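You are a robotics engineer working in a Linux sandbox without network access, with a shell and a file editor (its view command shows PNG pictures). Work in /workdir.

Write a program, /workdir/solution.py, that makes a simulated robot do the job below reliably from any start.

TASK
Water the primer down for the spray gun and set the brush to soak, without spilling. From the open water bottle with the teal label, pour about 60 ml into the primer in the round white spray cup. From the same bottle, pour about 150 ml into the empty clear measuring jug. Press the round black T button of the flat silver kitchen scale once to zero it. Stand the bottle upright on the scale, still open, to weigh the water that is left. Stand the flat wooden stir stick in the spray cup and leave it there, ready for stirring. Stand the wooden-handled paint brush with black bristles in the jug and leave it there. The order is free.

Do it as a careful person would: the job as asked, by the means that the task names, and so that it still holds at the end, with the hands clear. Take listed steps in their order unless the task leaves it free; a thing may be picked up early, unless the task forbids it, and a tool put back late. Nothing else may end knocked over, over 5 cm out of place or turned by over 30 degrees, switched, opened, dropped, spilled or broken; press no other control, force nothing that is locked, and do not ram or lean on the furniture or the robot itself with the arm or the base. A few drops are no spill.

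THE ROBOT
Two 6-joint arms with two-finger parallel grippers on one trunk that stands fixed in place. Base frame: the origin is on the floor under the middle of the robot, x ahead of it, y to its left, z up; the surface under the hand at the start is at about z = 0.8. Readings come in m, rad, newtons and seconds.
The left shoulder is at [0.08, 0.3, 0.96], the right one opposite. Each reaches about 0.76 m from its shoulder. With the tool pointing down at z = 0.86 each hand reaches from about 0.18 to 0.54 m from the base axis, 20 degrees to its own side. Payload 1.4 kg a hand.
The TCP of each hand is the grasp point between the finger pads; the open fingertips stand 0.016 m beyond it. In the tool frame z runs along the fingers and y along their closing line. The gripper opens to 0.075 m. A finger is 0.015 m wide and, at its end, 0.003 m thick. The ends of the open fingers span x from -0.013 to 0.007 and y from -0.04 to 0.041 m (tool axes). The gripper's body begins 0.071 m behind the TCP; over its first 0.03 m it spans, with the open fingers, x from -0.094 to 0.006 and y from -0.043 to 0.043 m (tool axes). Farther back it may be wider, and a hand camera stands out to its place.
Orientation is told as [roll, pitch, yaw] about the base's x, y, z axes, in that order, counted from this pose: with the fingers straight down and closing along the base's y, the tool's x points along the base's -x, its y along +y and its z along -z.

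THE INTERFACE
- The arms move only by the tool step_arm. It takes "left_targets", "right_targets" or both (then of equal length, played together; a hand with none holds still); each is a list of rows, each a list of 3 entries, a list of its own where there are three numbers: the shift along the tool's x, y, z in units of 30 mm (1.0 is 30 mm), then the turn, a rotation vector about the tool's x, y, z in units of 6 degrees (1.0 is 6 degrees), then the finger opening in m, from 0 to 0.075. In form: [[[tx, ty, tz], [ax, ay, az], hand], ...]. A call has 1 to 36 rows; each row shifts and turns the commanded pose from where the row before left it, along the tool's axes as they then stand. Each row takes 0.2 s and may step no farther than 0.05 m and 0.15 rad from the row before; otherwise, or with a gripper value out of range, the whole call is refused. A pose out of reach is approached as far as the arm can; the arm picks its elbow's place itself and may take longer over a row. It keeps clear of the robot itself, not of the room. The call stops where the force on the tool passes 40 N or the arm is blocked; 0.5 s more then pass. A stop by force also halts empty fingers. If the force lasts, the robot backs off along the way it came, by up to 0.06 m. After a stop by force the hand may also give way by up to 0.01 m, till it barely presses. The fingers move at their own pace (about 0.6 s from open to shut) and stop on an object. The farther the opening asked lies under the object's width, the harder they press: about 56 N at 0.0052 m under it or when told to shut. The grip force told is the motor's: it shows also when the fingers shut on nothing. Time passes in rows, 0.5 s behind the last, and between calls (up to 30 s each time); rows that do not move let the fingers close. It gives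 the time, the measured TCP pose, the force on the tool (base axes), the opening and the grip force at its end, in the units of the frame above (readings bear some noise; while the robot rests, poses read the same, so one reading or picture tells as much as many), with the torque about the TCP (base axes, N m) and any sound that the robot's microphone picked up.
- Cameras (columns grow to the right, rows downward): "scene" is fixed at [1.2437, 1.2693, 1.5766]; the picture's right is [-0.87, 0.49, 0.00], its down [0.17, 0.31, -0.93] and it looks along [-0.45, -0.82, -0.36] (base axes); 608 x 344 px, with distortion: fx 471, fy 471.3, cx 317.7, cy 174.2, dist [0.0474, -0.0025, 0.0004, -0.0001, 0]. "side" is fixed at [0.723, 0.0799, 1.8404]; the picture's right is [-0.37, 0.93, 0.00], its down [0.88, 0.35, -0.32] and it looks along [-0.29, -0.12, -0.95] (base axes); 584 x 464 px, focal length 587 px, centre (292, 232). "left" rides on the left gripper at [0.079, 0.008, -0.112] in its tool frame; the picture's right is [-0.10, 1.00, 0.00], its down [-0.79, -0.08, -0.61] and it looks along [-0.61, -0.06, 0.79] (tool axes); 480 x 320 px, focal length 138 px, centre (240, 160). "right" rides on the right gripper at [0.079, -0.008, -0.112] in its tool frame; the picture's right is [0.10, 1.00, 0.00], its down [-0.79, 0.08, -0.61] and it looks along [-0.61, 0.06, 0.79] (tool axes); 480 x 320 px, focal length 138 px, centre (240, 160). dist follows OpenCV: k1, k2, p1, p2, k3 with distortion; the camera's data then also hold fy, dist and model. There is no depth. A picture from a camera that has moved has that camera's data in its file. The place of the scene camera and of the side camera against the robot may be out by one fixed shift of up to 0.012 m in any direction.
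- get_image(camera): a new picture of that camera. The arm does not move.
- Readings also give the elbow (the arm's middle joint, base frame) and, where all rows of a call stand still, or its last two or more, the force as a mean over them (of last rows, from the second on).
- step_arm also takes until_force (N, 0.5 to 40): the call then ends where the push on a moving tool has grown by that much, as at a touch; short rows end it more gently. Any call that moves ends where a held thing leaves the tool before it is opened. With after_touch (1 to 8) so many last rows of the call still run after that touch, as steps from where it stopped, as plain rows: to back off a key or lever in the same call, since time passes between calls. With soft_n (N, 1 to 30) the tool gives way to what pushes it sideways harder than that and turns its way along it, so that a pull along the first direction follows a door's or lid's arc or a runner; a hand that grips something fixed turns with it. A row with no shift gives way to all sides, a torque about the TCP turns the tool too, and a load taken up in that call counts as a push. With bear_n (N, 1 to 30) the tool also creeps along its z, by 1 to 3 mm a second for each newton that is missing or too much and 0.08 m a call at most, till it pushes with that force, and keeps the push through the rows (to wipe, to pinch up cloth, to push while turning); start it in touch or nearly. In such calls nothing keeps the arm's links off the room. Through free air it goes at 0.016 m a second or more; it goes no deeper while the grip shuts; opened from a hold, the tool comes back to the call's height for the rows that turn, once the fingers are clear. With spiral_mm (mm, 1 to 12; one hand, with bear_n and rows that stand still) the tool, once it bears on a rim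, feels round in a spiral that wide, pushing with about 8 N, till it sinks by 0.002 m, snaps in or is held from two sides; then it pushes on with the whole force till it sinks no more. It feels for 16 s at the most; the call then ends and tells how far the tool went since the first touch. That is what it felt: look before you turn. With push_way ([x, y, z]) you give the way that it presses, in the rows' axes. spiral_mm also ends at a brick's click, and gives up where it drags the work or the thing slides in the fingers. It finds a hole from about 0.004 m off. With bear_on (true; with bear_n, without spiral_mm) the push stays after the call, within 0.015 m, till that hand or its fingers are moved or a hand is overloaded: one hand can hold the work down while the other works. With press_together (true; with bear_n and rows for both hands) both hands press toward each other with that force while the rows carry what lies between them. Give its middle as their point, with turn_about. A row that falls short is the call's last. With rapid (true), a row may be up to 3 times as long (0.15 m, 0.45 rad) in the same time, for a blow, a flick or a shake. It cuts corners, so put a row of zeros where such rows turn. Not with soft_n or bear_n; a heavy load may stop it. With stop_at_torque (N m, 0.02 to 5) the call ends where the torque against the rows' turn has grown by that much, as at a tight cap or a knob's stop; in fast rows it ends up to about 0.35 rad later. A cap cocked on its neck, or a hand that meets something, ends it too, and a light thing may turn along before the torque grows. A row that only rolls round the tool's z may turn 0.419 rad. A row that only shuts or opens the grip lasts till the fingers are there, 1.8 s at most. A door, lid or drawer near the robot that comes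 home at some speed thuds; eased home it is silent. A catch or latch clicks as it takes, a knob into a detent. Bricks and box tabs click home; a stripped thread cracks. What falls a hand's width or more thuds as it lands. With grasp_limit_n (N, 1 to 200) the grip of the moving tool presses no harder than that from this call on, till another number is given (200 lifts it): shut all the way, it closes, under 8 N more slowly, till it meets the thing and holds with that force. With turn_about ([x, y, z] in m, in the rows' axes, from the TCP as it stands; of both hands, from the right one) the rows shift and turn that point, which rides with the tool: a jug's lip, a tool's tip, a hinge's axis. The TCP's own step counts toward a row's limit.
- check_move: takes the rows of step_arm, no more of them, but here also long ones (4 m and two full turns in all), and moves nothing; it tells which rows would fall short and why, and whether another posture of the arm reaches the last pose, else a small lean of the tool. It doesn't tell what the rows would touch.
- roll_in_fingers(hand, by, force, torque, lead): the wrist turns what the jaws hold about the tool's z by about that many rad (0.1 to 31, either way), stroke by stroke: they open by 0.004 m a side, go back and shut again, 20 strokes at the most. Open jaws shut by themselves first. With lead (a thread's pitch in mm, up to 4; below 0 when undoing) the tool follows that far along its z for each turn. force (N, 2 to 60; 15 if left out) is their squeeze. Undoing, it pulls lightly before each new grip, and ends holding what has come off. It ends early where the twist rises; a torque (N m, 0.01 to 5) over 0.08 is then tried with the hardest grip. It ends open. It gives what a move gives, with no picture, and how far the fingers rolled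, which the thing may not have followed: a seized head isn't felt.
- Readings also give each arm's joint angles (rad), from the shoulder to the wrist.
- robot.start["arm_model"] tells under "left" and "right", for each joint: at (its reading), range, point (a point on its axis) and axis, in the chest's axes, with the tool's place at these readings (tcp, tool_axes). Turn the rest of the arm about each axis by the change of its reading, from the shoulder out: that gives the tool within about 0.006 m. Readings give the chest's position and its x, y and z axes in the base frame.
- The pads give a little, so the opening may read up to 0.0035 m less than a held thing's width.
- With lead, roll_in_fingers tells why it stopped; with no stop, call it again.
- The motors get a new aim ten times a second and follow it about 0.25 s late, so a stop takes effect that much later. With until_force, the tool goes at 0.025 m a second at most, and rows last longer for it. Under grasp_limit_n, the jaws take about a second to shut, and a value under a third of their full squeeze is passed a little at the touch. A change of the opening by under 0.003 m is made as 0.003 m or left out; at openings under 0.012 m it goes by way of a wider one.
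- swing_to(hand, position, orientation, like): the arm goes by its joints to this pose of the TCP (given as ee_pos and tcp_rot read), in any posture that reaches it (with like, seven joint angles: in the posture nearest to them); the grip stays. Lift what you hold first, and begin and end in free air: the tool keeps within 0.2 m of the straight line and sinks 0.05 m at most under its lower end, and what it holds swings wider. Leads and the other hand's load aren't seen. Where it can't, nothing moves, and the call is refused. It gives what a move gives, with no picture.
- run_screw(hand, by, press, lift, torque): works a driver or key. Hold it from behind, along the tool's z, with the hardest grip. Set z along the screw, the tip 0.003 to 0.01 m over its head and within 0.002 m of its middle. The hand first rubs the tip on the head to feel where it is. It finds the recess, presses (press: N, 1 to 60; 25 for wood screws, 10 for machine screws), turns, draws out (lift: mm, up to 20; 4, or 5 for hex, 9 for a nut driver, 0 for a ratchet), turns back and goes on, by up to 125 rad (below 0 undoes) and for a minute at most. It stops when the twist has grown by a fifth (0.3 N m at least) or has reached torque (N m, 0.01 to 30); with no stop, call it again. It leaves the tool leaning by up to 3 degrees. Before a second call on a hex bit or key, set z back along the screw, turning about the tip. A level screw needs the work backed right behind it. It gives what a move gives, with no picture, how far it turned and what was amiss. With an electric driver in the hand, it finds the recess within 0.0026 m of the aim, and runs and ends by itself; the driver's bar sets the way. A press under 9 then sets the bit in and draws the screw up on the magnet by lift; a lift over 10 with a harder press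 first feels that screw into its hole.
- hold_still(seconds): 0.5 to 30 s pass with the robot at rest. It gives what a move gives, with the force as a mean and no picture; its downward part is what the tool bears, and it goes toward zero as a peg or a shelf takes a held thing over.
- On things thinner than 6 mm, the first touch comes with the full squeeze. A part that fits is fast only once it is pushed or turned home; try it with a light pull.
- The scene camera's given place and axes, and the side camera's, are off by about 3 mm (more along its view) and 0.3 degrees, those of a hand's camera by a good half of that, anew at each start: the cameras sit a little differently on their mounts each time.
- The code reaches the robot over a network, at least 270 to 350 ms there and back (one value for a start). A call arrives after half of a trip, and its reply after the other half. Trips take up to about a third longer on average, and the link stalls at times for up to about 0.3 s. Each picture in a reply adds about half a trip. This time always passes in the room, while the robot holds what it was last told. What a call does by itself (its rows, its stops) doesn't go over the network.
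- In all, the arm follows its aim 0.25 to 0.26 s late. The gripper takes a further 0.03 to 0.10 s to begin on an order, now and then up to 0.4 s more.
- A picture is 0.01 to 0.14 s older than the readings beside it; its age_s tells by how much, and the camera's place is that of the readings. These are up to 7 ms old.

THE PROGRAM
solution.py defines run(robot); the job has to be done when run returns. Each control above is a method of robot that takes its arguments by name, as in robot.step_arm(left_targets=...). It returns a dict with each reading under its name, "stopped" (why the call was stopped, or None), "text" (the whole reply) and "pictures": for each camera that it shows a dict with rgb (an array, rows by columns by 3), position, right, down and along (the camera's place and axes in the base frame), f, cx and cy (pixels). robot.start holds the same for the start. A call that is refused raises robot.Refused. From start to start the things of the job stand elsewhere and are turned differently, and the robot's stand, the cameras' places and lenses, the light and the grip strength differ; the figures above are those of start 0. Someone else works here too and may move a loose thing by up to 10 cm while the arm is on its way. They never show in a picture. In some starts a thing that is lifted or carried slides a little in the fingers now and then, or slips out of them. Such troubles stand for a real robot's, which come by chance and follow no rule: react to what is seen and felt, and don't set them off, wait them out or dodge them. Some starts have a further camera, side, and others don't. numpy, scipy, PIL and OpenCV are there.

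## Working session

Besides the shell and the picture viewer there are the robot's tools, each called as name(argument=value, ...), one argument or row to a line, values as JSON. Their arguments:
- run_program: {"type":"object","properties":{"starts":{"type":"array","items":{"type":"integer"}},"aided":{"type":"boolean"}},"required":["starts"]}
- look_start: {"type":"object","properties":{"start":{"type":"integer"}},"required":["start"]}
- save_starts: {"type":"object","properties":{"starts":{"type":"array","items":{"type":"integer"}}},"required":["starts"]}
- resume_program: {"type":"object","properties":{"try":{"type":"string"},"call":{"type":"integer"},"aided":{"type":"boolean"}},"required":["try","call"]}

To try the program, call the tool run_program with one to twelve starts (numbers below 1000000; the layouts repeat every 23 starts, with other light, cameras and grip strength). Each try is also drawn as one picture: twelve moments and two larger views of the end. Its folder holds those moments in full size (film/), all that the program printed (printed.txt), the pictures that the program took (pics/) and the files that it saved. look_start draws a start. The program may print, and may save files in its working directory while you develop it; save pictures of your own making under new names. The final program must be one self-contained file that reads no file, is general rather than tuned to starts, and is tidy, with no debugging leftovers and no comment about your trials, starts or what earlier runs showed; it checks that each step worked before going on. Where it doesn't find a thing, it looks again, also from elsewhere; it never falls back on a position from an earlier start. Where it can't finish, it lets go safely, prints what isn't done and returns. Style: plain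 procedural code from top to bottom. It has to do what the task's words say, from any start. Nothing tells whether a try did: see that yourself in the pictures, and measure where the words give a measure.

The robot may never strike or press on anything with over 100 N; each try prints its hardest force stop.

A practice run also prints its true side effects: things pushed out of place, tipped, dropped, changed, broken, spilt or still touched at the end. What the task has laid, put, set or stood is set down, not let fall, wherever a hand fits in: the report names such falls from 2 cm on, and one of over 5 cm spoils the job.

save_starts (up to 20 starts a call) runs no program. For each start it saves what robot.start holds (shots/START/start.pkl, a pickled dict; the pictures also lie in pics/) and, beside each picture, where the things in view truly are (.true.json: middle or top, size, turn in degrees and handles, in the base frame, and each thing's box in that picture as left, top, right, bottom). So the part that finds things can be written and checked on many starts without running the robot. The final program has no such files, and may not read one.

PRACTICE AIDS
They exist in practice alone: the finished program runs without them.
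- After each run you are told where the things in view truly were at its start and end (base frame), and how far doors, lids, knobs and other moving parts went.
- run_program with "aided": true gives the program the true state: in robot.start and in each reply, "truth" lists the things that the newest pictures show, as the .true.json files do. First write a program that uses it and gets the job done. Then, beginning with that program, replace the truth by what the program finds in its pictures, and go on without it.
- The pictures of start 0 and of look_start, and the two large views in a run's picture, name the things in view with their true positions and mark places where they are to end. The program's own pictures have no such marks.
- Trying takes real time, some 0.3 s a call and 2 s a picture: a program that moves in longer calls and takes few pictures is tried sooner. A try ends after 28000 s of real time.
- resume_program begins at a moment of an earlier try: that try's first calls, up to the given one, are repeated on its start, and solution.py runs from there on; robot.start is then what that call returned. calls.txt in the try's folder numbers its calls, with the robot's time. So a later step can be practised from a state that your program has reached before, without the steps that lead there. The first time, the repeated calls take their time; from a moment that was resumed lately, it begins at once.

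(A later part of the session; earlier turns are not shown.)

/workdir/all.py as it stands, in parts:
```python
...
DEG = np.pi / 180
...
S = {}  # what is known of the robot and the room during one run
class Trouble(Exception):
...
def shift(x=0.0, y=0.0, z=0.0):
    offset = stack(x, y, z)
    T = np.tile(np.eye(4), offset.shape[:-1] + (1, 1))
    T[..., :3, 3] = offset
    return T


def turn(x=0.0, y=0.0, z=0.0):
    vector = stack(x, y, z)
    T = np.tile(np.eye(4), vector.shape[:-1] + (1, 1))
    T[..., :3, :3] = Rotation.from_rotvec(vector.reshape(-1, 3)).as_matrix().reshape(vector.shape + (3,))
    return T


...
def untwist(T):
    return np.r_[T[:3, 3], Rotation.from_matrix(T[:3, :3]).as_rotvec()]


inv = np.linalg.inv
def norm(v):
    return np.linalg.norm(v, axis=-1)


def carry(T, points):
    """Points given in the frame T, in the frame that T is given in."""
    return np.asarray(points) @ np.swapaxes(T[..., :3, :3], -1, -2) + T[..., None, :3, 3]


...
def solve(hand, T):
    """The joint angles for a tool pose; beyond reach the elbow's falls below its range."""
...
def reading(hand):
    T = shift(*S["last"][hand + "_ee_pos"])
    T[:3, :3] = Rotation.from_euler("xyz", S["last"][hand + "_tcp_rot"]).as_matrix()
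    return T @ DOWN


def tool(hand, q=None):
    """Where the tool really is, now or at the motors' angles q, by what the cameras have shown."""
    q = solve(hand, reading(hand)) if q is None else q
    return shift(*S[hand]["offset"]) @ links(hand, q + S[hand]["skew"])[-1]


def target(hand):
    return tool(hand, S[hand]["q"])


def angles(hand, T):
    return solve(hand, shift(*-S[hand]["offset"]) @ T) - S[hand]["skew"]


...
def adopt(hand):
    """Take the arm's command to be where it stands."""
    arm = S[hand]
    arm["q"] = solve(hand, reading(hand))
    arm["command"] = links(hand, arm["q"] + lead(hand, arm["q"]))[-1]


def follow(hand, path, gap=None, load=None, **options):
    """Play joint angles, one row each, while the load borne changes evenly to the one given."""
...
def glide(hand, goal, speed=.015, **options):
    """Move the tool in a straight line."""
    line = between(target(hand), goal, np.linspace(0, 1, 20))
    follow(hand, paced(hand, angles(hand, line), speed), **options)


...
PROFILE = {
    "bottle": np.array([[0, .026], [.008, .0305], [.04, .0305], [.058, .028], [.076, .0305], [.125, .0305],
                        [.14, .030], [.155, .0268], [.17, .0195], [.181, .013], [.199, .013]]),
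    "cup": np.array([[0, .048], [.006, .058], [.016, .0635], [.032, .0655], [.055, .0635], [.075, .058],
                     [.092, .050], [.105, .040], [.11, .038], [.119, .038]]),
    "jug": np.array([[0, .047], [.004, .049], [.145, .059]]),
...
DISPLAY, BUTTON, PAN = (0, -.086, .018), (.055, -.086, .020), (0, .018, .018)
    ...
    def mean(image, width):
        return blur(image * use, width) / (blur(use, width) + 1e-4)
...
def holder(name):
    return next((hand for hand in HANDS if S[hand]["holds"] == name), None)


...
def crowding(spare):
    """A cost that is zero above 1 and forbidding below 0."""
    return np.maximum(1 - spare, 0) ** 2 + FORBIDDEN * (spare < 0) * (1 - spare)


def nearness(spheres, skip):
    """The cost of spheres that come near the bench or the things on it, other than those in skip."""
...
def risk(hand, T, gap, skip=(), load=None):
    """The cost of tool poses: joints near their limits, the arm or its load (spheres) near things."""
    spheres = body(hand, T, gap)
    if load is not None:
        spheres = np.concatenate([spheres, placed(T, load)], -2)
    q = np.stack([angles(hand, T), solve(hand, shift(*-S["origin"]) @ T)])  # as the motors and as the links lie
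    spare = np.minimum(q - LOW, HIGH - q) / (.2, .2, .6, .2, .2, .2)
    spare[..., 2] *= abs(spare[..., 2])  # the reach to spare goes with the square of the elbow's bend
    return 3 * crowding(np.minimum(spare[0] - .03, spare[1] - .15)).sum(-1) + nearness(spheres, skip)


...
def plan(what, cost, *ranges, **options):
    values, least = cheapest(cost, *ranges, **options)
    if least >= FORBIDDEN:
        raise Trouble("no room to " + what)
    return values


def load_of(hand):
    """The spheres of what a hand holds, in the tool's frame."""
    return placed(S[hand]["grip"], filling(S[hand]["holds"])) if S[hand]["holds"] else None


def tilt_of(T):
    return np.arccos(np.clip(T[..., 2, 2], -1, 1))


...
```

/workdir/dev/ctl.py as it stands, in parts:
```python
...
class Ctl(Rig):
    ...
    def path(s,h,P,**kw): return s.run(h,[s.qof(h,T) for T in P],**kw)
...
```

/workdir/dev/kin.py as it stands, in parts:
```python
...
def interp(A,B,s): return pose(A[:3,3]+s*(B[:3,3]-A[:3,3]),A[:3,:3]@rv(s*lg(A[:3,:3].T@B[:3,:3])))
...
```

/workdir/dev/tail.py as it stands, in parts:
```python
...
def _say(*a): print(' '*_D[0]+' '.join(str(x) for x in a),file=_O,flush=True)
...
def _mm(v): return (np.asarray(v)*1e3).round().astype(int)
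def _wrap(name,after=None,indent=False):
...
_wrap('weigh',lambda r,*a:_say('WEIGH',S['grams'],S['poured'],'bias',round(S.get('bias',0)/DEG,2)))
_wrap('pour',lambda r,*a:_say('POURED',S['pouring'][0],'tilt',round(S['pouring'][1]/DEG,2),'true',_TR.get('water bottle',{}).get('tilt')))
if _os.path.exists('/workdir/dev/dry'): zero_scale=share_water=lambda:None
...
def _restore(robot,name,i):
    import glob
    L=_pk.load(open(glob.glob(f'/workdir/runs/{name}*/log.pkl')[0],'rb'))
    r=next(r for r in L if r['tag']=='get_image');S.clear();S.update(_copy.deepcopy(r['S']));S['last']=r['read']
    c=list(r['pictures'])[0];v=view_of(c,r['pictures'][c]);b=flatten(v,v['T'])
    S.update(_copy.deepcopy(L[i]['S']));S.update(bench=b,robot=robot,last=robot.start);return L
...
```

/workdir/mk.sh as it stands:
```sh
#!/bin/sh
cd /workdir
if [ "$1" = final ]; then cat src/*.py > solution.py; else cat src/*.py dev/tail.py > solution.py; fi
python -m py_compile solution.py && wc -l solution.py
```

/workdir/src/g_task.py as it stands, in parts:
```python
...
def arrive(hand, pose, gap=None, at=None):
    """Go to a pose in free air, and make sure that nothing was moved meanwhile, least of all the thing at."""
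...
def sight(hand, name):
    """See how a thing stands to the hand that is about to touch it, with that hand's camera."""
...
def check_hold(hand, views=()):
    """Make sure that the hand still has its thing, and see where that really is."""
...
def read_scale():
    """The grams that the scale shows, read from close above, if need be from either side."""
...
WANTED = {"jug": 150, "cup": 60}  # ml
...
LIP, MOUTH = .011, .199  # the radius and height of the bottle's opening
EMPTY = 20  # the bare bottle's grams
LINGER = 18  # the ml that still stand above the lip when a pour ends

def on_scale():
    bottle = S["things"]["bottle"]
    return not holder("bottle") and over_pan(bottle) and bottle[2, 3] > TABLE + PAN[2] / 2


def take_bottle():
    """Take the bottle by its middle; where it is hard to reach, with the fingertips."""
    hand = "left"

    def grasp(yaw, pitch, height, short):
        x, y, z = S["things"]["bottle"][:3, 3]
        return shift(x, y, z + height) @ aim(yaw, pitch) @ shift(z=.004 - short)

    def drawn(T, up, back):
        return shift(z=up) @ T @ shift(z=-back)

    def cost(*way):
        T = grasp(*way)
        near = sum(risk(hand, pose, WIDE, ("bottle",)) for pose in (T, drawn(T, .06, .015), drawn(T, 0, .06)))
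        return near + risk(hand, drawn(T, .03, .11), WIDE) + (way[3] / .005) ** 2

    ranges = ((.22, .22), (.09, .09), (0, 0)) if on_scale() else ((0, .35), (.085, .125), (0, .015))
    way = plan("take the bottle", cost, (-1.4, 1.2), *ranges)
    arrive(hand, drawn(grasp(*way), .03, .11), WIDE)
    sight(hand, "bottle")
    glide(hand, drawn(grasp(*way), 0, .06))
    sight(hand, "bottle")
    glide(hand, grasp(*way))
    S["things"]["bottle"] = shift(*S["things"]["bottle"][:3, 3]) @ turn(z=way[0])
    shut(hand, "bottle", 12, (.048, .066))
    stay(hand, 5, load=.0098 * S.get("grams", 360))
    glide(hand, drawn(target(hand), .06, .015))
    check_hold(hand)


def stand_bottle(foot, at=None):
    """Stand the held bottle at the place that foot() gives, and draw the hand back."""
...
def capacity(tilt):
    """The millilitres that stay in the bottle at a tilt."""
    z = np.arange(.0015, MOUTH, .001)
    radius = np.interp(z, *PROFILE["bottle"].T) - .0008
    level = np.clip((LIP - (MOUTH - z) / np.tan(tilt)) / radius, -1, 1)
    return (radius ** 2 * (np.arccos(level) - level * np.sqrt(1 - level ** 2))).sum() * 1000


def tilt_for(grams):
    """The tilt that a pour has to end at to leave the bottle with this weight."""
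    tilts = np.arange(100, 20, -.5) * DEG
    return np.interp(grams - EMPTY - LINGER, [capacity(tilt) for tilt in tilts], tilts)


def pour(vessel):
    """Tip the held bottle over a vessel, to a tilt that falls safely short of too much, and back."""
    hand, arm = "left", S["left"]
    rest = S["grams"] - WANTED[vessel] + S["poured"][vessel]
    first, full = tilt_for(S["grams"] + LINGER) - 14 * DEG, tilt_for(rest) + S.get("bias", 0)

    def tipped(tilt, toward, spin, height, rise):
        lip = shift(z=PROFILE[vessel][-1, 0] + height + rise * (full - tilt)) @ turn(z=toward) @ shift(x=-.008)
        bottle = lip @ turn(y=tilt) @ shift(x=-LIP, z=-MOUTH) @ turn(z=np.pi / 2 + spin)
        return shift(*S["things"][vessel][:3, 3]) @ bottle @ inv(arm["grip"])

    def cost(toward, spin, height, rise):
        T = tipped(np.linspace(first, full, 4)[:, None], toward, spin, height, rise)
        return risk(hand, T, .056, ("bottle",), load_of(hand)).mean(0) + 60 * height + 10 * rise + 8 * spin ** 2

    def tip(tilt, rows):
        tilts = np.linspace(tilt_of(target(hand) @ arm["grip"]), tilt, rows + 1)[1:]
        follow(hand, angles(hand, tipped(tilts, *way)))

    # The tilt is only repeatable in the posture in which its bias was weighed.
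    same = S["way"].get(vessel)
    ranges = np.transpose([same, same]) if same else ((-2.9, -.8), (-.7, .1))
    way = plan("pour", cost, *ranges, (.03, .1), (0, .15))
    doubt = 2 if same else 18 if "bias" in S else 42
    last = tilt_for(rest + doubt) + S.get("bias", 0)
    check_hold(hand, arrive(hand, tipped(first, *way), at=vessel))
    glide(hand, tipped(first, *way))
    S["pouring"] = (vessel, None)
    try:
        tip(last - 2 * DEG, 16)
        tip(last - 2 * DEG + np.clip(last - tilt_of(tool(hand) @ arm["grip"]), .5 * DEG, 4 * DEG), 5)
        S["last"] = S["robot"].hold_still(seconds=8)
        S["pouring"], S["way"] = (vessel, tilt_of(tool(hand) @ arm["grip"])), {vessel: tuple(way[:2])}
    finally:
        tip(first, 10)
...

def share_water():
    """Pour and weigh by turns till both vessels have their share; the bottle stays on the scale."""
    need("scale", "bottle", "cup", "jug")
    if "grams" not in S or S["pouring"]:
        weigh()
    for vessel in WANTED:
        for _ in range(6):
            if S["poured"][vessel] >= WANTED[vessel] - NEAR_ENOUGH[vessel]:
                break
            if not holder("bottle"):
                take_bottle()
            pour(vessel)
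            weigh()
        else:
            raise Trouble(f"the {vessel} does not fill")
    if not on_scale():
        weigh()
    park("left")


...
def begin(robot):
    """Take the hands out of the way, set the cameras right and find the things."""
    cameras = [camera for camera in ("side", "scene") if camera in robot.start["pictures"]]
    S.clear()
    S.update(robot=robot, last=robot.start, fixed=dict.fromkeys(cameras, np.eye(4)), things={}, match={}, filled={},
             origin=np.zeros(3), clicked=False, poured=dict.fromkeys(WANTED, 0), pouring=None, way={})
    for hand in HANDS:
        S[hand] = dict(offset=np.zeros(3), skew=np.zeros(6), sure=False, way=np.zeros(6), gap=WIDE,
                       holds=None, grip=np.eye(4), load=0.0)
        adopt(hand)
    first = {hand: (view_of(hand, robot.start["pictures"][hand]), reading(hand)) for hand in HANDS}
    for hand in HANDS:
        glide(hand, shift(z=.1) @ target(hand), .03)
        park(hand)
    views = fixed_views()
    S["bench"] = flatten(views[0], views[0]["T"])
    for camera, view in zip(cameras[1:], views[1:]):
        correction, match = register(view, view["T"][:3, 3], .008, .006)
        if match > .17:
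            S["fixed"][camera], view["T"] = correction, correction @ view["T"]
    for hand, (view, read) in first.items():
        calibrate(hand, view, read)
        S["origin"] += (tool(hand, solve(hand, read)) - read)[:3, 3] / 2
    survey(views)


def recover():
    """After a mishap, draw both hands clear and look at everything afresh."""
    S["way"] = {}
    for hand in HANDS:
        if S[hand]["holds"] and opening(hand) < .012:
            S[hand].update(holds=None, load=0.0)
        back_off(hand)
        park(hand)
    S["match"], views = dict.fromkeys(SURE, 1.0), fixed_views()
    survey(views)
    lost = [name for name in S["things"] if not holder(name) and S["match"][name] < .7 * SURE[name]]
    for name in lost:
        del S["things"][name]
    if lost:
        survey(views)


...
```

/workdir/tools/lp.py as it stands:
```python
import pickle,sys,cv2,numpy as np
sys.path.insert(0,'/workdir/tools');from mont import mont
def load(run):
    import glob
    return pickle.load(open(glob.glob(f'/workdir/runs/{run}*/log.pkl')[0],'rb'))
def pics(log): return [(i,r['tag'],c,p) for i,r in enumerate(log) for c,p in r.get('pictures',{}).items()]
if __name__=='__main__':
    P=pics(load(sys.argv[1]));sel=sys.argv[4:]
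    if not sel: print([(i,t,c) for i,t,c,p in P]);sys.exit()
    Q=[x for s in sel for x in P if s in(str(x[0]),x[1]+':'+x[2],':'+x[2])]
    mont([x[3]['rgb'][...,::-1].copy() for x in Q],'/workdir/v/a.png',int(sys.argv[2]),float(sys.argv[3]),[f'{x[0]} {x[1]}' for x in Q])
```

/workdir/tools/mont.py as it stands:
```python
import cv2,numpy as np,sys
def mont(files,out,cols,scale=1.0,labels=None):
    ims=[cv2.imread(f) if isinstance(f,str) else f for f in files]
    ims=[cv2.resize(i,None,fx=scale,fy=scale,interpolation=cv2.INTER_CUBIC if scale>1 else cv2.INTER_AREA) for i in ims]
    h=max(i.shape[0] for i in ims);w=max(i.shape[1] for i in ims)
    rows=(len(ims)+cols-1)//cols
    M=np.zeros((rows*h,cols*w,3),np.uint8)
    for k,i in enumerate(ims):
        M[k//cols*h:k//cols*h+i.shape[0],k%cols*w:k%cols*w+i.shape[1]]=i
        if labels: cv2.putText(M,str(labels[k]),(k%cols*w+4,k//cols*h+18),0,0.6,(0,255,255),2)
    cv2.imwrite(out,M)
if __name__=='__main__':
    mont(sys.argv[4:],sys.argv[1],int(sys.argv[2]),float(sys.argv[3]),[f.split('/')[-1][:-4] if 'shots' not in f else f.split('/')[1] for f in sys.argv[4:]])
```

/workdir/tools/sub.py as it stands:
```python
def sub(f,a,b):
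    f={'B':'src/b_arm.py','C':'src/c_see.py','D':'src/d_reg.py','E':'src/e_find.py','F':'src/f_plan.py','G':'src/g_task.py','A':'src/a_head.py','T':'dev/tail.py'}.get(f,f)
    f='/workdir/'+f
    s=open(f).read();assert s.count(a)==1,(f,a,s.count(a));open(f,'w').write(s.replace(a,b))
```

```bash
cd /workdir && for s in 2 4 5 7; do echo $s; grep -h "WEIGH" runs/020_start$s/out.txt | sed -n 2p; grep -h "DIP" runs/020_start$s/out.txt | awk '{print "over",$3,"n",$4,$5,$6,"poured",$5-$6,"thr",$7,"now",$8,"end",$9}' | sort -k2,2n -k4,4n; done; grep -n "> pour" -A14 runs/020_start8/out.txt | cut -c1-200; grep -n -B8 "TROUBLE" runs/020_start7/out.txt | cut -c1-200
```

```text
2
WEIGH 265 {'jug': 81, 'cup': 0} bias -0.17
over 0.5 n 40 119 110 poured 9 thr 91.77 now 88.86 end 92.06
over 1 n 10 110 101 poured 9 thr 92.33 now 89.01 end 0.0
over 1 n 40 187 164 poured 23 thr 87.98 now 84.8 end 89.01
over 2 n 0 121 119 poured 2 thr 91.65 now 88.82 end 0.0
over 2 n 3 204 196 poured 8 thr 87.09 now 84.02 end 0.0
over 2 n 8 137 121 poured 16 thr 90.71 now 87.6 end 0.0
over 3.5 n 0 196 187 poured 9 thr 87.5 now 84.39 end 0.0
over 3.5 n 2 223 204 poured 19 thr 86.11 now 82.9 end 0.0
over 3.5 n 5 248 223 poured 25 thr 84.82 now 81.74 end 0.0
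over 5 n 0 265 248 poured 17 thr 83.95 now 80.84 end 0.0
over 5 n 2 164 137 poured 27 thr 89.21 now 85.99 end 0.0
4
WEIGH 273 {'jug': 73, 'cup': 0} bias 0.16
over 0.5 n 40 221 208 poured 13 thr 86.54 now 83.12 end 87.46
over 1 n 10 141 132 poured 9 thr 90.81 now 87.39 end 0.0
over 1 n 40 164 148 poured 16 thr 89.53 now 86.1 end 90.5
over 2 n 0 124 123 poured 1 thr 91.8 now 88.64 end 0.0
over 2 n 3 132 124 poured 8 thr 91.33 now 88.25 end 0.0
over 2 n 8 273 256 poured 17 thr 83.86 now 80.53 end 0.0
over 3.5 n 0 148 141 poured 7 thr 90.42 now 87.01 end 0.0
over 3.5 n 2 182 164 poured 18 thr 88.57 now 85.13 end 0.0
over 3.5 n 5 208 182 poured 26 thr 87.21 now 83.78 end 0.0
over 5 n 0 256 244 poured 12 thr 84.74 now 81.54 end 0.0
over 5 n 2 244 221 poured 23 thr 85.36 now 82.23 end 0.0
5
WEIGH 252 {'jug': 94, 'cup': 0} bias 0.2
over 0.5 n 40 125 113 poured 12 thr 91.78 now 88.77 end 92.71
over 1 n 10 212 202 poured 10 thr 87.04 now 84.23 end 0.0
over 1 n 40 252 225 poured 27 thr 84.98 now 81.56 end 86.27
over 2 n 0 225 222 poured 3 thr 86.37 now 83.3 end 0.0
over 2 n 3 202 191 poured 11 thr 87.56 now 84.33 end 0.0
over 2 n 8 191 175 poured 16 thr 88.13 now 85.17 end 0.0
over 3.5 n 0 222 212 poured 10 thr 86.52 now 83.39 end 0.0
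over 3.5 n 2 175 162 poured 13 thr 88.98 now 86.24 end 0.0
over 3.5 n 5 162 138 poured 24 thr 89.68 now 86.66 end 0.0
over 5 n 0 138 125 poured 13 thr 91.02 now 88.17 end 0.0
over 5 n 2 113 90 poured 23 thr 92.51 now 89.91 end 0.0
7
WEIGH 262 {'jug': 84, 'cup': 0} bias 0.01
over 0.5 n 40 110 99 poured 11 thr 92.51 now 89.65 end 93.02
over 1 n 10 243 236 poured 7 thr 85.26 now 82.31 end 0.0
over 1 n 40 236 211 poured 25 thr 85.62 now 82.16 end 86.56
over 2 n 0 99 96 poured 3 thr 93.23 now 90.04 end 0.0
over 2 n 3 195 186 poured 9 thr 87.73 now 84.7 end 0.0
over 2 n 8 262 243 poured 19 thr 84.28 now 80.63 end 0.0
over 3.5 n 0 117 110 poured 7 thr 92.07 now 89.32 end 0.0
over 3.5 n 2 134 117 poured 17 thr 91.06 now 88.33 end 0.0
over 3.5 n 5 158 134 poured 24 thr 89.71 now 86.71 end 0.0
over 5 n 0 211 195 poured 16 thr 86.9 now 83.94 end 0.0
over 5 n 2 186 158 poured 28 thr 88.21 now 84.92 end 0.0
68:> pour jug #49 t=116.8 real=158
69- plan [-2.849 -0.148  0.065  0.063] cost 4.96
70-   l #49 n=25 at [ 0.569 -0.182  0.996] err [0 1 0] [0.1 0.3 0.1] op 0.0562 10.2 F [-6.8, 5.7, -3.3]
71- survey sca 0.67/107[-7  4] cup 0.41/72>0.41[-5  6] jug 0.33/109>0.33 sti 0.52/109>0.52[-7  6] bru 0.55/96[-7  8] 
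72- fit bottle side50+scene51 q=0.50 w=141 moved [  0   0 -13] [0.  1.1 0. ] | vs truth [-11   4  -4] tilt 64.5/65
73- fit bottle side50+scene51 q=0.48 w=141 moved [  0   0 -13] [-0. -0.  0.] | vs truth [-11   5  -5] tilt 64.3/65
74- ! 52 ['stops so far: 1', 'stopped in row 4 (left hand): the arm was blocked; the commanded pose is now the measured one']
75- TROUBLE the arm was stopped: stopped in row 4 (left hand): the arm was blocked; the commanded pose is now the measured one
76-Traceback (most recent call last):
77-  File "solution.py", line 1466, in run
78-    try: _run(_Robot(robot));fixed_views()
79-         ~~~~^^^^^^^^^^^^^^^
80-  File "<string>", line 30, in _run
81-  File "solution.py", line 1416, in g
82-    try: r=f(*a,**k)
133- display 243
134-WEIGH 243 {'jug': 103, 'cup': 0} bias 0.01
135-DIP 82 2 8 262 243 84.28 80.63 0.0
136-> take_bottle #95 t=245.2 real=506
137- plan [-1.12  0.22  0.09  0.  ] cost 0.29
138- plan bent cost 0.67
139-   l #95 n=25 at [0.421 0.322 0.961] err [ 0  0 -2] [-0.1  0.5 -0.1] op 0.0751 0.0 F [-0.3, 1.6, 0.1]
140- survey sca 0.70/123[ 8 -1] bot 0.18/214>0.52[5 0] cup 0.54/136[7 0] jug 0.46/217 sti 0.78/162[7 0] bru 0.53/115[7 1] ['bottle']
141: TROUBLE the bottle is not where it was
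```

View /workdir/runs/020_start8/film.png

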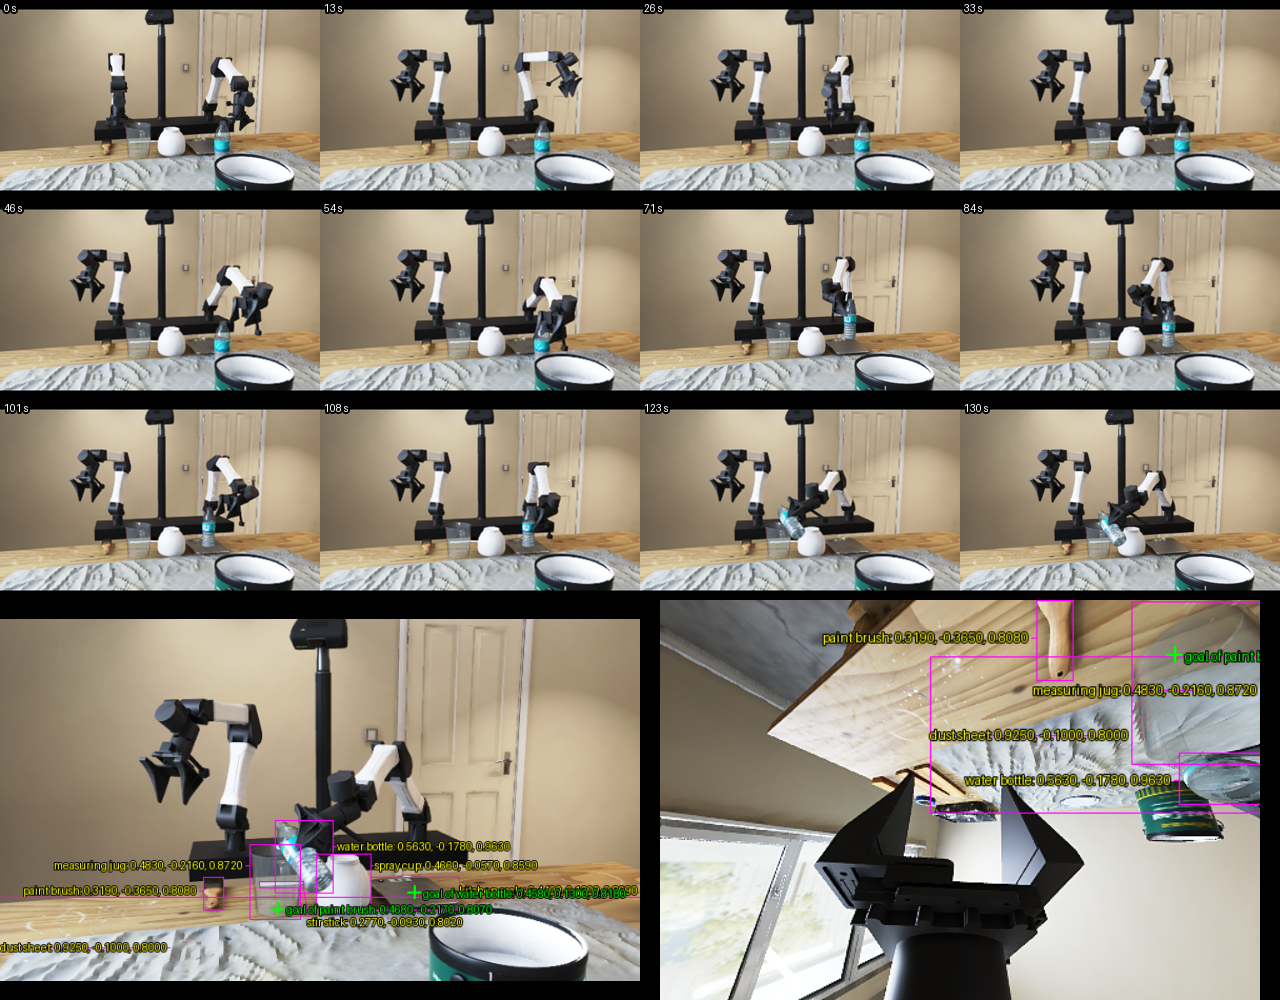

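```bash
cd /workdir && cat > tools/c3.py <<'E'
from env import *
L=load('020_start8')
for i in (48,49,52):
    r=L[i];S.clear();S.update(r['S']);S['last']=r
    print(i,r['text'][:900] if i==52 else '',r['left_joint angles'],'solved',solve('left',reading('left')),'target q',S['left']['q'],'cmd',solve('left',S['left']['command']),S['left']['skew'],S['left']['offset'])
E
cd tools && python c3.py; sed -n 52,53p ../runs/020_start8/calls.txt | cut -c1-600
```

```text
48  [0.028, 0.161, 0.0, 2.229, -0.318, 0.464, -0.482] solved [-0.026  0.163  2.232 -0.323 -1.108  0.482] target q [-0.027  0.164  2.222 -0.308 -1.113  0.488] cmd [-0.023  0.134  2.198 -0.338 -1.141  0.494] [ 0.     0.     0.     0.029 -0.017  0.004] [-0.004  0.002  0.003]
49  [0.714, 0.899, 0.0, 1.141, -0.248, 1.169, -1.253] solved [-0.711  0.898  1.144 -0.251 -0.403  1.254] target q [-0.713  0.902  1.144 -0.26  -0.402  1.256] cmd [-0.717  0.885  1.115 -0.329 -0.397  1.28 ] [ 0.     0.     0.     0.029 -0.017  0.004] [-0.004  0.002  0.003]
52 t: 129.4
left_ee_pos: [0.5702, -0.1776, 0.9694]
left_tcp_rot: [1.227, -0.438, -2.55]
left_contact_force: [0.8, -0.6, -0.3]
left_torque: [0.0, -0.01, -0.03]
left_opening: 0.0562
left_gripper_force: 10.2
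left_joint angles: [0.717, 0.908, 0.0, 1.14, -0.14, 1.178, -1.243]
left_elbow: [0.232, 0.1499, 1.1221]
right_ee_pos: [0.2886, -0.4513, 1.0503]
right_tcp_rot: [-0.005, -0.578, -0.607]
right_contact_force: [-0.3, 0.6, 0.0]
right_torque: [-0.03, 0.0, 0.0]
right_opening: 0.0751
right_gripper_force: 0.1
right_joint angles: [-0.576, -0.323, 0.0, 1.873, 1.014, 1.592, 0.026]
right_elbow: [0.0059, -0.2649, 1.2098]
left joints allow a turn about the tool's z of: [0.698, -3.316]
chest position: [-0.0, -0.0001, 0.9603]
chest axes: [[1.0, 0.0, 0.0], [0.0, 1.0, 0.0], [0.0, 0.0, 1.0]]
stops so far: 1
stopped in row 4 (left hand): the arm was blocked; the commanded pose is now the measured one [0.717, 0.908, 0.0, 1.14, -0.14, 1.178, -1.243] solved [-0.714  0.908  1.142 -0.142 -0.395  1.243] target q [-0.714  0.881  1.127 -0.222 -0.401  1.255] cmd [-0.718  0.838  1.098 -0.292 -0.395  1.279] [ 0.     0.     0.     0.029 -0.017  0.004] [-0.004  0.002  0.003]
52 129.4 s step_arm
```

```bash
cd /workdir && cat > tools/c3.py <<'E'
from env import *
for run in ['020_start8','020_start2','020_start4','020_start5','020_start7','016_start0','017_start14','017_start20','017_start21','017_start22','017_start6','017_start13']:
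    L=load(run);o=[]
    for i,r in enumerate(L):
        if r['tag']=='step_arm':
            S.clear();S.update(r['S']);S['last']=r if not r['stopped'] else r['read']
            d=untwist(inv(reading('left'))@S['left']['command']);o.append((round(norm(d[:3])*1e3),round(norm(d[3:])/DEG,1),i,bool(r['stopped'])))
    print(run,sorted(o)[-4:])
E
cd tools && python c3.py; grep -rh "blocked" ../runs/*/out.txt | wc -l;  grep -rl "blocked" ../runs/*/*.txt
```

```text
020_start8 [(28, np.float64(5.4), 48, False), (44, np.float64(7.6), 49, False), (49, np.float64(7.0), 28, False), (75, np.float64(9.1), 52, True)]
020_start2 [(81, np.float64(10.1), 343, False), (81, np.float64(10.3), 284, False), (81, np.float64(10.3), 312, False), (82, np.float64(10.1), 371, False)]
020_start4 [(55, np.float64(7.8), 28, False), (67, np.float64(11.7), 287, False), (70, np.float64(12.2), 371, False), (160, np.float64(10.3), 29, False)]
020_start5 [(208, np.float64(32.8), 230, False), (213, np.float64(33.4), 259, False), (213, np.float64(33.8), 287, False), (320, np.float64(44.8), 117, False)]
020_start7 [(45, np.float64(9.6), 155, False), (46, np.float64(6.7), 52, False), (53, np.float64(7.8), 28, False), (204, np.float64(32.5), 84, False)]
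016_start0 [(45, np.float64(5.4), 58, False), (55, np.float64(7.4), 29, False), (60, np.float64(7.5), 54, False), (68, np.float64(19.6), 30, False)]
017_start14 [(47, np.float64(6.1), 56, False), (57, np.float64(8.2), 28, False), (71, np.float64(5.3), 142, False), (162, np.float64(58.3), 166, False)]
017_start20 [(63, np.float64(9.4), 55, False), (85, np.float64(22.8), 50, False), (89, np.float64(15.1), 59, False), (193, np.float64(46.2), 195, False)]
017_start21 [(109, np.float64(16.4), 121, False), (156, np.float64(45.6), 164, False), (163, np.float64(48.1), 50, False), (188, np.float64(40.7), 59, False)]
017_start22 [(46, np.float64(5.5), 56, False), (46, np.float64(8.3), 29, False), (58, np.float64(7.5), 52, False), (59, np.float64(7.6), 28, False)]
017_start6 [(62, np.float64(9.3), 53, False), (64, np.float64(8.4), 28, False), (158, np.float64(39.2), 85, False), (199, np.float64(48.1), 216, False)]
017_start13 [(44, np.float64(6.8), 26, False), (62, np.float64(7.8), 51, False), (87, np.float64(28.2), 110, False), (252, np.float64(37.1), 29, True)]
3
../runs/020_start8/out.txt
../runs/020_start8/printed.txt
```

```bash
cd /workdir && cp dev/resume.py dev/exp_dip.py && cat > dev/resume.py <<'E'
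def _run(robot):
    L=_restore(robot,'020_start8',51);h='left';T0=target(h)
    def g(dz,speed):
        try: glide(h,shift(z=dz)@T0,speed);ok='ok'
        except Trouble as e: ok=str(e)[20:70]
        _say('X',dz,speed,ok,'dev',_mm(norm((reading(h)-S[h]['command'])[:3,3])),'z',_mm((tool(h)-T0)[2,3]))
    for dz,sp in ((.013,.003),(0,.01),(.013,.015),(0,.01),(.013,.007),(0,.01),(.005,.015),(0,.01),(.03,.015),(0,.01),(.03,.005),(0,.01),(.06,.015),(0,.01)): g(dz,sp)
    def raw(dz,n,more=0):
        R=S[h]['command'][:3,:3];st=(R.T@np.array([0,0,dz/n])/.03).tolist()
        S['last']=robot.step_arm(left_targets=[[st,[0,0,0],0]]*n+[[[0,0,0],[0,0,0],0]]*more);S[h]['command']=shift(z=dz)@S[h]['command']
        _say('R',dz,n,more,S['last']['stopped'],'dev',_mm(norm((reading(h)-S[h]['command'])[:3,3])),'z',_mm((tool(h)-T0)[2,3]))
        if S['last']['stopped']: adopt(h);S[h]['command']=reading(h);g(.02,.01);g(0,.01)
    for k in range(8): raw(.005,2,6)
    g(0,.01)
    raw(.03,2,6);g(0,.01);raw(.03,4,0);g(0,.01);raw(.03,12,0)
E
./mk.sh
```

```text
1477 solution.py
```

resume_program(
  try="020_start8",
  call=51,
  aided=true,
)

```text
start 8: the program ran to its end; ended at 185 s after 30 calls; force stops 0; side effects: water bottle tipped; water bottle is still touched; picture: runs/021_start8/film.png
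truly, at the start (base frame, m): kitchen scale tare button middle [0.354, 0.075, 0.819], slid to -0.0 (shut 0.0, open 0.002); water bottle middle [0.688, 0.101, 0.9], turned 180.0 degrees; spray cup middle [0.466, -0.057, 0.859], turned -90.0 degrees; measuring jug middle [0.483, -0.216, 0.872], turned 5.0 degrees; kitchen scale pan top [0.458, 0.13, 0.818], turned -90.0 degrees; stir stick middle [0.277, -0.093, 0.802], turned -96.0 degrees; paint brush middle [0.319, -0.365, 0.808], turned -180.0 degrees; water bottle cap middle [0.31, 0.17, 0.805], turned -90.0 degrees; kitchen scale middle [0.44, 0.13, 0.809], turned -90.0 degrees
truly, at the end (base frame, m): kitchen scale tare button middle [0.354, 0.075, 0.819], slid to -0.0 (shut 0.0, open 0.002); water bottle middle [0.57, -0.186, 1.003], turned -86.0 degrees; spray cup middle [0.466, -0.057, 0.859], turned -90.0 degrees; measuring jug middle [0.483, -0.216, 0.872], turned 5.0 degrees; kitchen scale pan top [0.458, 0.13, 0.818], turned -90.0 degrees; stir stick middle [0.277, -0.093, 0.802], turned -96.0 degrees; paint brush middle [0.319, -0.365, 0.808], turned -180.0 degrees; kitchen scale middle [0.44, 0.13, 0.809], turned -90.0 degrees; dust sheet middle [0.925, -0.1, 0.8], its own corners [[0.525, 0.52, 0.8], [0.525, -0.72, 0.8], [1.325, -0.72, 0.8], [1.325, 0.52, 0.8]], 100% lying open
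truly, parts that move: kitchen scale tare button slides from 0 (shut) to 2 (open) mm: -0 at the start, -0 to 2 on the way, -0 at the end
```

```bash
cd /workdir && grep "^X\|^R\|Error" runs/021*/out.txt
```

```text
X 0.013 0.003 ok dev 70 z 5
X 0 0.01 ok dev 38 z 2
X 0.013 0.015 ok dev 70 z 5
X 0 0.01 ok dev 40 z 0
X 0.013 0.007 ok dev 71 z 4
X 0 0.01 ok dev 39 z 0
X 0.005 0.015 ok dev 64 z 0
X 0 0.01 ok dev 38 z 2
X 0.03 0.015 ok dev 72 z 20
X 0 0.01 ok dev 39 z 1
X 0.03 0.005 ok dev 71 z 21
X 0 0.01 ok dev 39 z 1
X 0.06 0.015 ok dev 71 z 51
X 0 0.01 ok dev 38 z 2
R 0.005 2 6 None dev 43 z 2
R 0.005 2 6 None dev 49 z 1
R 0.005 2 6 None dev 53 z 2
R 0.005 2 6 None dev 55 z 5
R 0.005 2 6 None dev 56 z 9
R 0.005 2 6 None dev 58 z 12
R 0.005 2 6 None dev 60 z 14
R 0.005 2 6 None dev 61 z 19
X 0 0.01 ok dev 37 z 2
R 0.03 2 6 None dev 60 z 9
X 0 0.01 ok dev 38 z 2
R 0.03 4 0 None dev 60 z 10
X 0 0.01 ok dev 38 z 2
R 0.03 12 0 None dev 59 z 11
```

```bash
cd /workdir && rm dev/resume.py && python - <<'E'
import sys;sys.path.insert(0,'tools')
from sub import sub
s=open('src/g_task.py').read()
a=s.index('def tilt_for(');b=s.index('def share_water')
s=s[:a]+'''def tilt_for(grams):
    """The tilt at which the bottle begins to run when it has this weight."""
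    tilts = np.arange(100, 20, -.5) * DEG
    return np.interp(grams - EMPTY - LINGER, [capacity(tilt) for tilt in tilts], tilts) + S["bias"]


def pour(vessel):
    """Tip the held bottle over a vessel for as long as a dose takes that falls safely short of too much."""
    hand, arm = "left", S["left"]
    missing = WANTED[vessel] - S["poured"][vessel]
    dose = min(missing, .7 * missing + 5)
    head = max(70, dose + 20)  # the ml that are brought above the lip
    rows = max(round((-DRAIN * np.log(1 - dose / head) - .5) / .2), 0)
    brink, peak = tilt_for(S["grams"]) - 3 * DEG, tilt_for(S["grams"] - head)
    first = brink - 12 * DEG

    def tipped(tilt, toward, spin, height, rise):
        lip = shift(z=PROFILE[vessel][-1, 0] + height + rise * (peak - tilt)) @ turn(z=toward) @ shift(x=-.01)
        bottle = lip @ turn(y=tilt) @ shift(x=-LIP, z=-MOUTH) @ turn(z=np.pi / 2 + spin)
        return shift(*S["things"][vessel][:3, 3]) @ bottle @ inv(arm["grip"])

    def cost(toward, spin, height, rise):
        T = tipped(np.linspace(first, peak, 4)[:, None], toward, spin, height, rise)
        return risk(hand, T, .056, ("bottle",), load_of(hand)).mean(0) + 60 * height + 10 * rise + 8 * spin ** 2

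    way = plan("pour", cost, (-2.9, -.8), (-.7, .1), (.03, .1), (0, .15))
    check_hold(hand, arrive(hand, tipped(first, *way), at=vessel))
    S["pouring"] = (vessel, None)
    try:
        glide(hand, tipped(brink, *way), .008)
        top = peak + np.clip(brink - tilt_of(tool(hand) @ arm["grip"]), -2 * DEG, 2 * DEG)
        tilts = np.r_[np.linspace(brink, top, 4)[1:], rows * [top], np.linspace(top, first, 8)[1:]]
        follow(hand, angles(hand, tipped(tilts, *way)), load=.0098 * (S["grams"] - dose))
    except Trouble:
        glide(hand, tipped(first, *way))
        raise
    S["pouring"] = (vessel, dose)


def weigh():
    """Stand the bottle on the scale, and book what it has lost since it last stood there."""
    if not on_scale():
        if not holder("bottle"):
            take_bottle()
        stand_bottle(lambda: carry(S["things"]["scale"], [PAN])[0], "scale")
    grams = read_scale()
    if S["pouring"]:
        vessel, dose = S["pouring"]
        S["poured"][vessel] += S["grams"] - grams
        if dose:
            S["bias"] += tilt_for(S["grams"] - dose) - tilt_for(grams)
    S["grams"], S["pouring"] = grams, None


'''+s[b:]
open('src/g_task.py','w').write(s)
sub('G','LINGER = 18  # the ml that still stand above the lip when a pour ends','LINGER = 18  # the ml that stand above the lip without running over it\nDRAIN = 3.5  # the seconds in which the rest of what stands above the lip falls to 1 / e')
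sub('G','pouring=None, way={})','pouring=None, bias=0.0)')
sub('G','    S["way"] = {}\n','')
sub('G','''(.085, .125), (0, .015))''','''(.085, .125), (0, .025))''')
sub('G','''    sight(hand, "bottle")
    glide(hand, grasp(*way))''','''    sight(hand, "bottle")
    way = plan("take the bottle", cost, *zip(way[:3], way[:3]), ranges[2])
    glide(hand, grasp(*way))''')
sub('F','''    return 3 * crowding(np.minimum(spare[0] - .03, spare[1] - .15)).sum(-1) + nearness(spheres, skip)''','''    spare = np.minimum(spare[0] - (.03, .03, .22, .03, .03, .03), spare[1] - .15)
    return 3 * crowding(spare).sum(-1) + nearness(spheres, skip)''')
sub('T',"""_wrap('pour',lambda r,*a:_say('POURED',S['pouring'][0],'tilt',round(S['pouring'][1]/DEG,2),'true',_TR.get('water bottle',{}).get('tilt')))""","""_wrap('pour',lambda r,*a:_say('POURED',S['pouring']))""")
E
grep -h "WEIGH" runs/020*/out.txt | grep "jug': 0"; n=$(grep -n "> stand_in brush" runs/017_start14/out.txt | head -1 | cut -d: -f1); sed -n "$n,+62p" runs/017_start14/out.txt | cut -c1-170
```

```text
WEIGH 346 {'jug': 0, 'cup': 0} bias 0.0
WEIGH 346 {'jug': 0, 'cup': 0} bias 0.0
WEIGH 346 {'jug': 0, 'cup': 0} bias 0.0
WEIGH 346 {'jug': 0, 'cup': 0} bias 0.0
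WEIGH 346 {'jug': 0, 'cup': 0} bias 0.0
> stand_in brush jug #186 t=492.0 real=1393
 > take_flat brush jug #186 t=492.0 real=1393
  plan [-0.065 -0.08  -0.226  0.104] cost 8370.99
  plan [-0.074  0.02   0.625  0.114] cost 926.77
  plan [ 0.033 -0.35   0.235 -1.358  0.     0.126] cost 2017.50
  plan [ 0.033  0.35   0.285 -1.5    0.013  0.115] cost 3288.81
  plan [ 0.033 -0.234  0.21  -1.002  0.     0.02 ] cost 1.17
  plan [ 0.033  0.35   0.212 -0.96   0.     0.042] cost 3649.69
  > pick right brush #186 t=492.0 real=1395
     r #186 n=13 at [ 0.371 -0.262  0.874] err [ 0  2 -2] [0.3 0.1 0.1] op 0.067 0.1 F [-1.4, -0.4, 3.2]
   survey sca 0.62/129[3 1] bot 0.56/230[2 3] cup 0.53/119[3 2] jug 0.50/205 bru 0.42/65>0.42[3 3] 
   cal right True [10  3 -5] [ 1.5 -1.4 -0.1] q=0.48
   fit brush right189 q=0.71 w=83 moved [ 1 -1  0] [ 0.   0.  -0.2] | vs truth [5 2 0] tilt 0.0/0
     r #190 n=6 at [ 0.381 -0.262  0.84 ] err [-2  2 -3] [0.3 0.1 0. ] op 0.067 0.0 F [-0.2, -0.1, 2.1]
   cal right True [12  3 -6] [ 1.5 -1.5 -0. ] q=0.43
   fit brush right191 q=0.66 w=84 moved [1 0 0] [ 0.   0.  -0.4] | vs truth [6 2 0] tilt 0.0/0
     r #192 n=7 at [ 0.39  -0.262  0.81 ] err [-2  1  2] [0.4 0.  0.1] op 0.067 0.1 F [-0.9, 0.6, 6.3]
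     r #193 n=1 at [ 0.39  -0.262  0.81 ] err [-2 -1  2] [-0.2  0.1 -0.2] op 0.0505 34.0 F [-4.1, 0.6, 5.3]
     r #194 n=3 at [ 0.39  -0.262  0.81 ] err [-2 -1  2] [-0.2  0.1 -0.2] op 0.0505 33.9 F [-2.5, 0.1, 4.8]
   plan [-0.004 -0.007] cost 0.16
     r #195 n=4 at [ 0.385 -0.269  0.814] err [-3  1 -1] [0.3 0.3 0.3] op 0.0505 33.1 F [3.0, 0.9, 0.2]
   ! 196 ['stopped in row 7 (right hand): the held thing left the tool; the commanded pose is now the measured one']
   TROUBLE the arm was stopped: stopped in row 7 (right hand): the held thing left the tool; the commanded pose is now the measured one
  TROUBLE the arm was stopped: stopped in row 7 (right hand): the held thing left the tool; the commanded pose is now the measured one
 TROUBLE the arm was stopped: stopped in row 7 (right hand): the held thing left the tool; the commanded pose is now the measured one
> recover #197 t=519.4 real=1425
 plan [0. 0.] cost 0.00
 > park left #197 t=519.4 real=1425
 plan [0.    0.023] cost 0.32
   r #197 n=5 at [ 0.385 -0.269  0.878] err [-2  0 -6] [-0.1  0.8 -0. ] op 0.0 43.1 F [-0.7, 0.0, -2.3]
 > park right #198 t=521.6 real=1427
    r #198 n=13 at [ 0.29 -0.45  1.05] err [-1  2 -2] [-0.4  0.3  0.2] op 0.0 42.6 F [0.1, 0.7, -4.3]
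 survey sca 0.61/129>0.61[3 1] bot 0.56/230>0.56[2 3] cup 0.52/119>0.52[3 2] jug 0.50/205>0.50 bru 0.58/109>0.59[3 3] 
> stand_in brush jug #202 t=526.1 real=1437
 > take_flat brush jug #202 t=526.1 real=1437
  plan [-0.065 -0.08  -0.27   0.102] cost 7328.50
  plan [-0.067 -0.08   1.05   0.102] cost 29.89
  plan [ 0.033 -0.35   0.245 -1.124  0.     0.123] cost 1988.37
  plan [ 0.033  0.35   0.337 -1.5    0.007  0.125] cost 3128.34
  plan [ 0.033 -0.131  0.21  -0.894  0.     0.041] cost 0.98
  plan [ 0.033  0.35   0.21  -0.894  0.     0.037] cost 3507.02
  > pick right brush #202 t=526.1 real=1438
     r #202 n=13 at [ 0.372 -0.266  0.875] err [ 0  0 -3] [-0.2  0.4 -0. ] op 0.0668 0.1 F [-0.9, -0.5, 1.3]
   survey sca 0.62/129[3 1] bot 0.56/230[2 3] cup 0.53/119[3 2] jug 0.50/205 bru 0.45/63>0.47[4 8] 
   cal right True [11  6 -4] [ 2.  -1.5 -0.1] q=0.40
   fit brush right205 q=0.75 w=86 moved [ 1 -2  0] [ 0.   0.  -1.8] | vs truth [5 6 0] tilt 0.0/0
     r #206 n=6 at [ 0.378 -0.263  0.841] err [ 0  0 -2] [-0.4  0.1  0. ] op 0.0668 0.2 F [-0.1, 0.1, 2.2]
   cal right True [11  8 -4] [ 1.8 -1.4 -0.2] q=0.40
   fit brush right207 q=0.69 w=86 moved [1 1 0] [ 0.   0.  -0.3] | vs truth [6 6 0] tilt 0.0/0
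     r #208 n=7 at [ 0.383 -0.263  0.81 ] err [-1 -1  3] [-0.3 -0.2 -0.1] op 0.0668 0.0 F [-3.4, -0.6, 5.1]
     r #209 n=1 at [ 0.383 -0.263  0.81 ] err [-1 -2  2] [-0.5 -0.2 -0.3] op 0.0503 33.2 F [-3.2, 0.2, 4.7]
     r #210 n=3 at [ 0.383 -0.263  0.81 ] err [-1 -2  2] [-0.5 -0.2 -0.3] op 0.0503 32.8 F [-3.1, 0.4, 5.5]
   plan [-0.002 -0.001] cost 0.02
     r #211 n=3 at [ 0.38  -0.264  0.814] err [ 2 -2 -1] [-0.4 -0.2 -0.4] op 0.0503 33.0 F [5.6, 1.5, -1.0]
     r #212 n=10 at [ 0.38  -0.264  0.866] err [-2 -2 -1] [-0.4  0.7 -0.3] op 0.0503 32.7 F [-0.5, 0.7, -4.4]
   fit brush right213 q=0.66 w=73 moved [0 3 0] [ 2.8 -0.6 -0.5] | vs truth [6 5 1] tilt 3.6/1
  > lay right #214 t=554.7 real=1469
   plan bent cost 0.03
     r #214 n=19 at [ 0.372 -0.222  0.856] err [-1  1 -3] [-0.3  0.2  0.1] op 0.0503 33.0 F [0.9, -0.8, 0.6]
     r #215 n=10 at [ 0.378 -0.226  0.808] err [-2 -1  4] [0.  0.4 0.1] op 0.0503 33.1 F [-1.8, 0.6, 7.4]
     r #216 n=5 at [ 0.378 -0.226  0.808] err [-2 -1  4] [0.  0.4 0.1] op 0.0503 33.1 F [-2.5, 0.7, 7.7]
     r #217 n=1 at [ 0.378 -0.226  0.808] err [-3 -1  5] [0.1 0.7 0.1] op 0.0683 0.0 F [-1.4, 0.4, 0.8]
     r #218 n=9 at [ 0.37  -0.221  0.868] err [-1  0  1] [-0.   0.3  0.4] op 0.0683 0.0 F [-1.2, -1.5, -3.3]
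```

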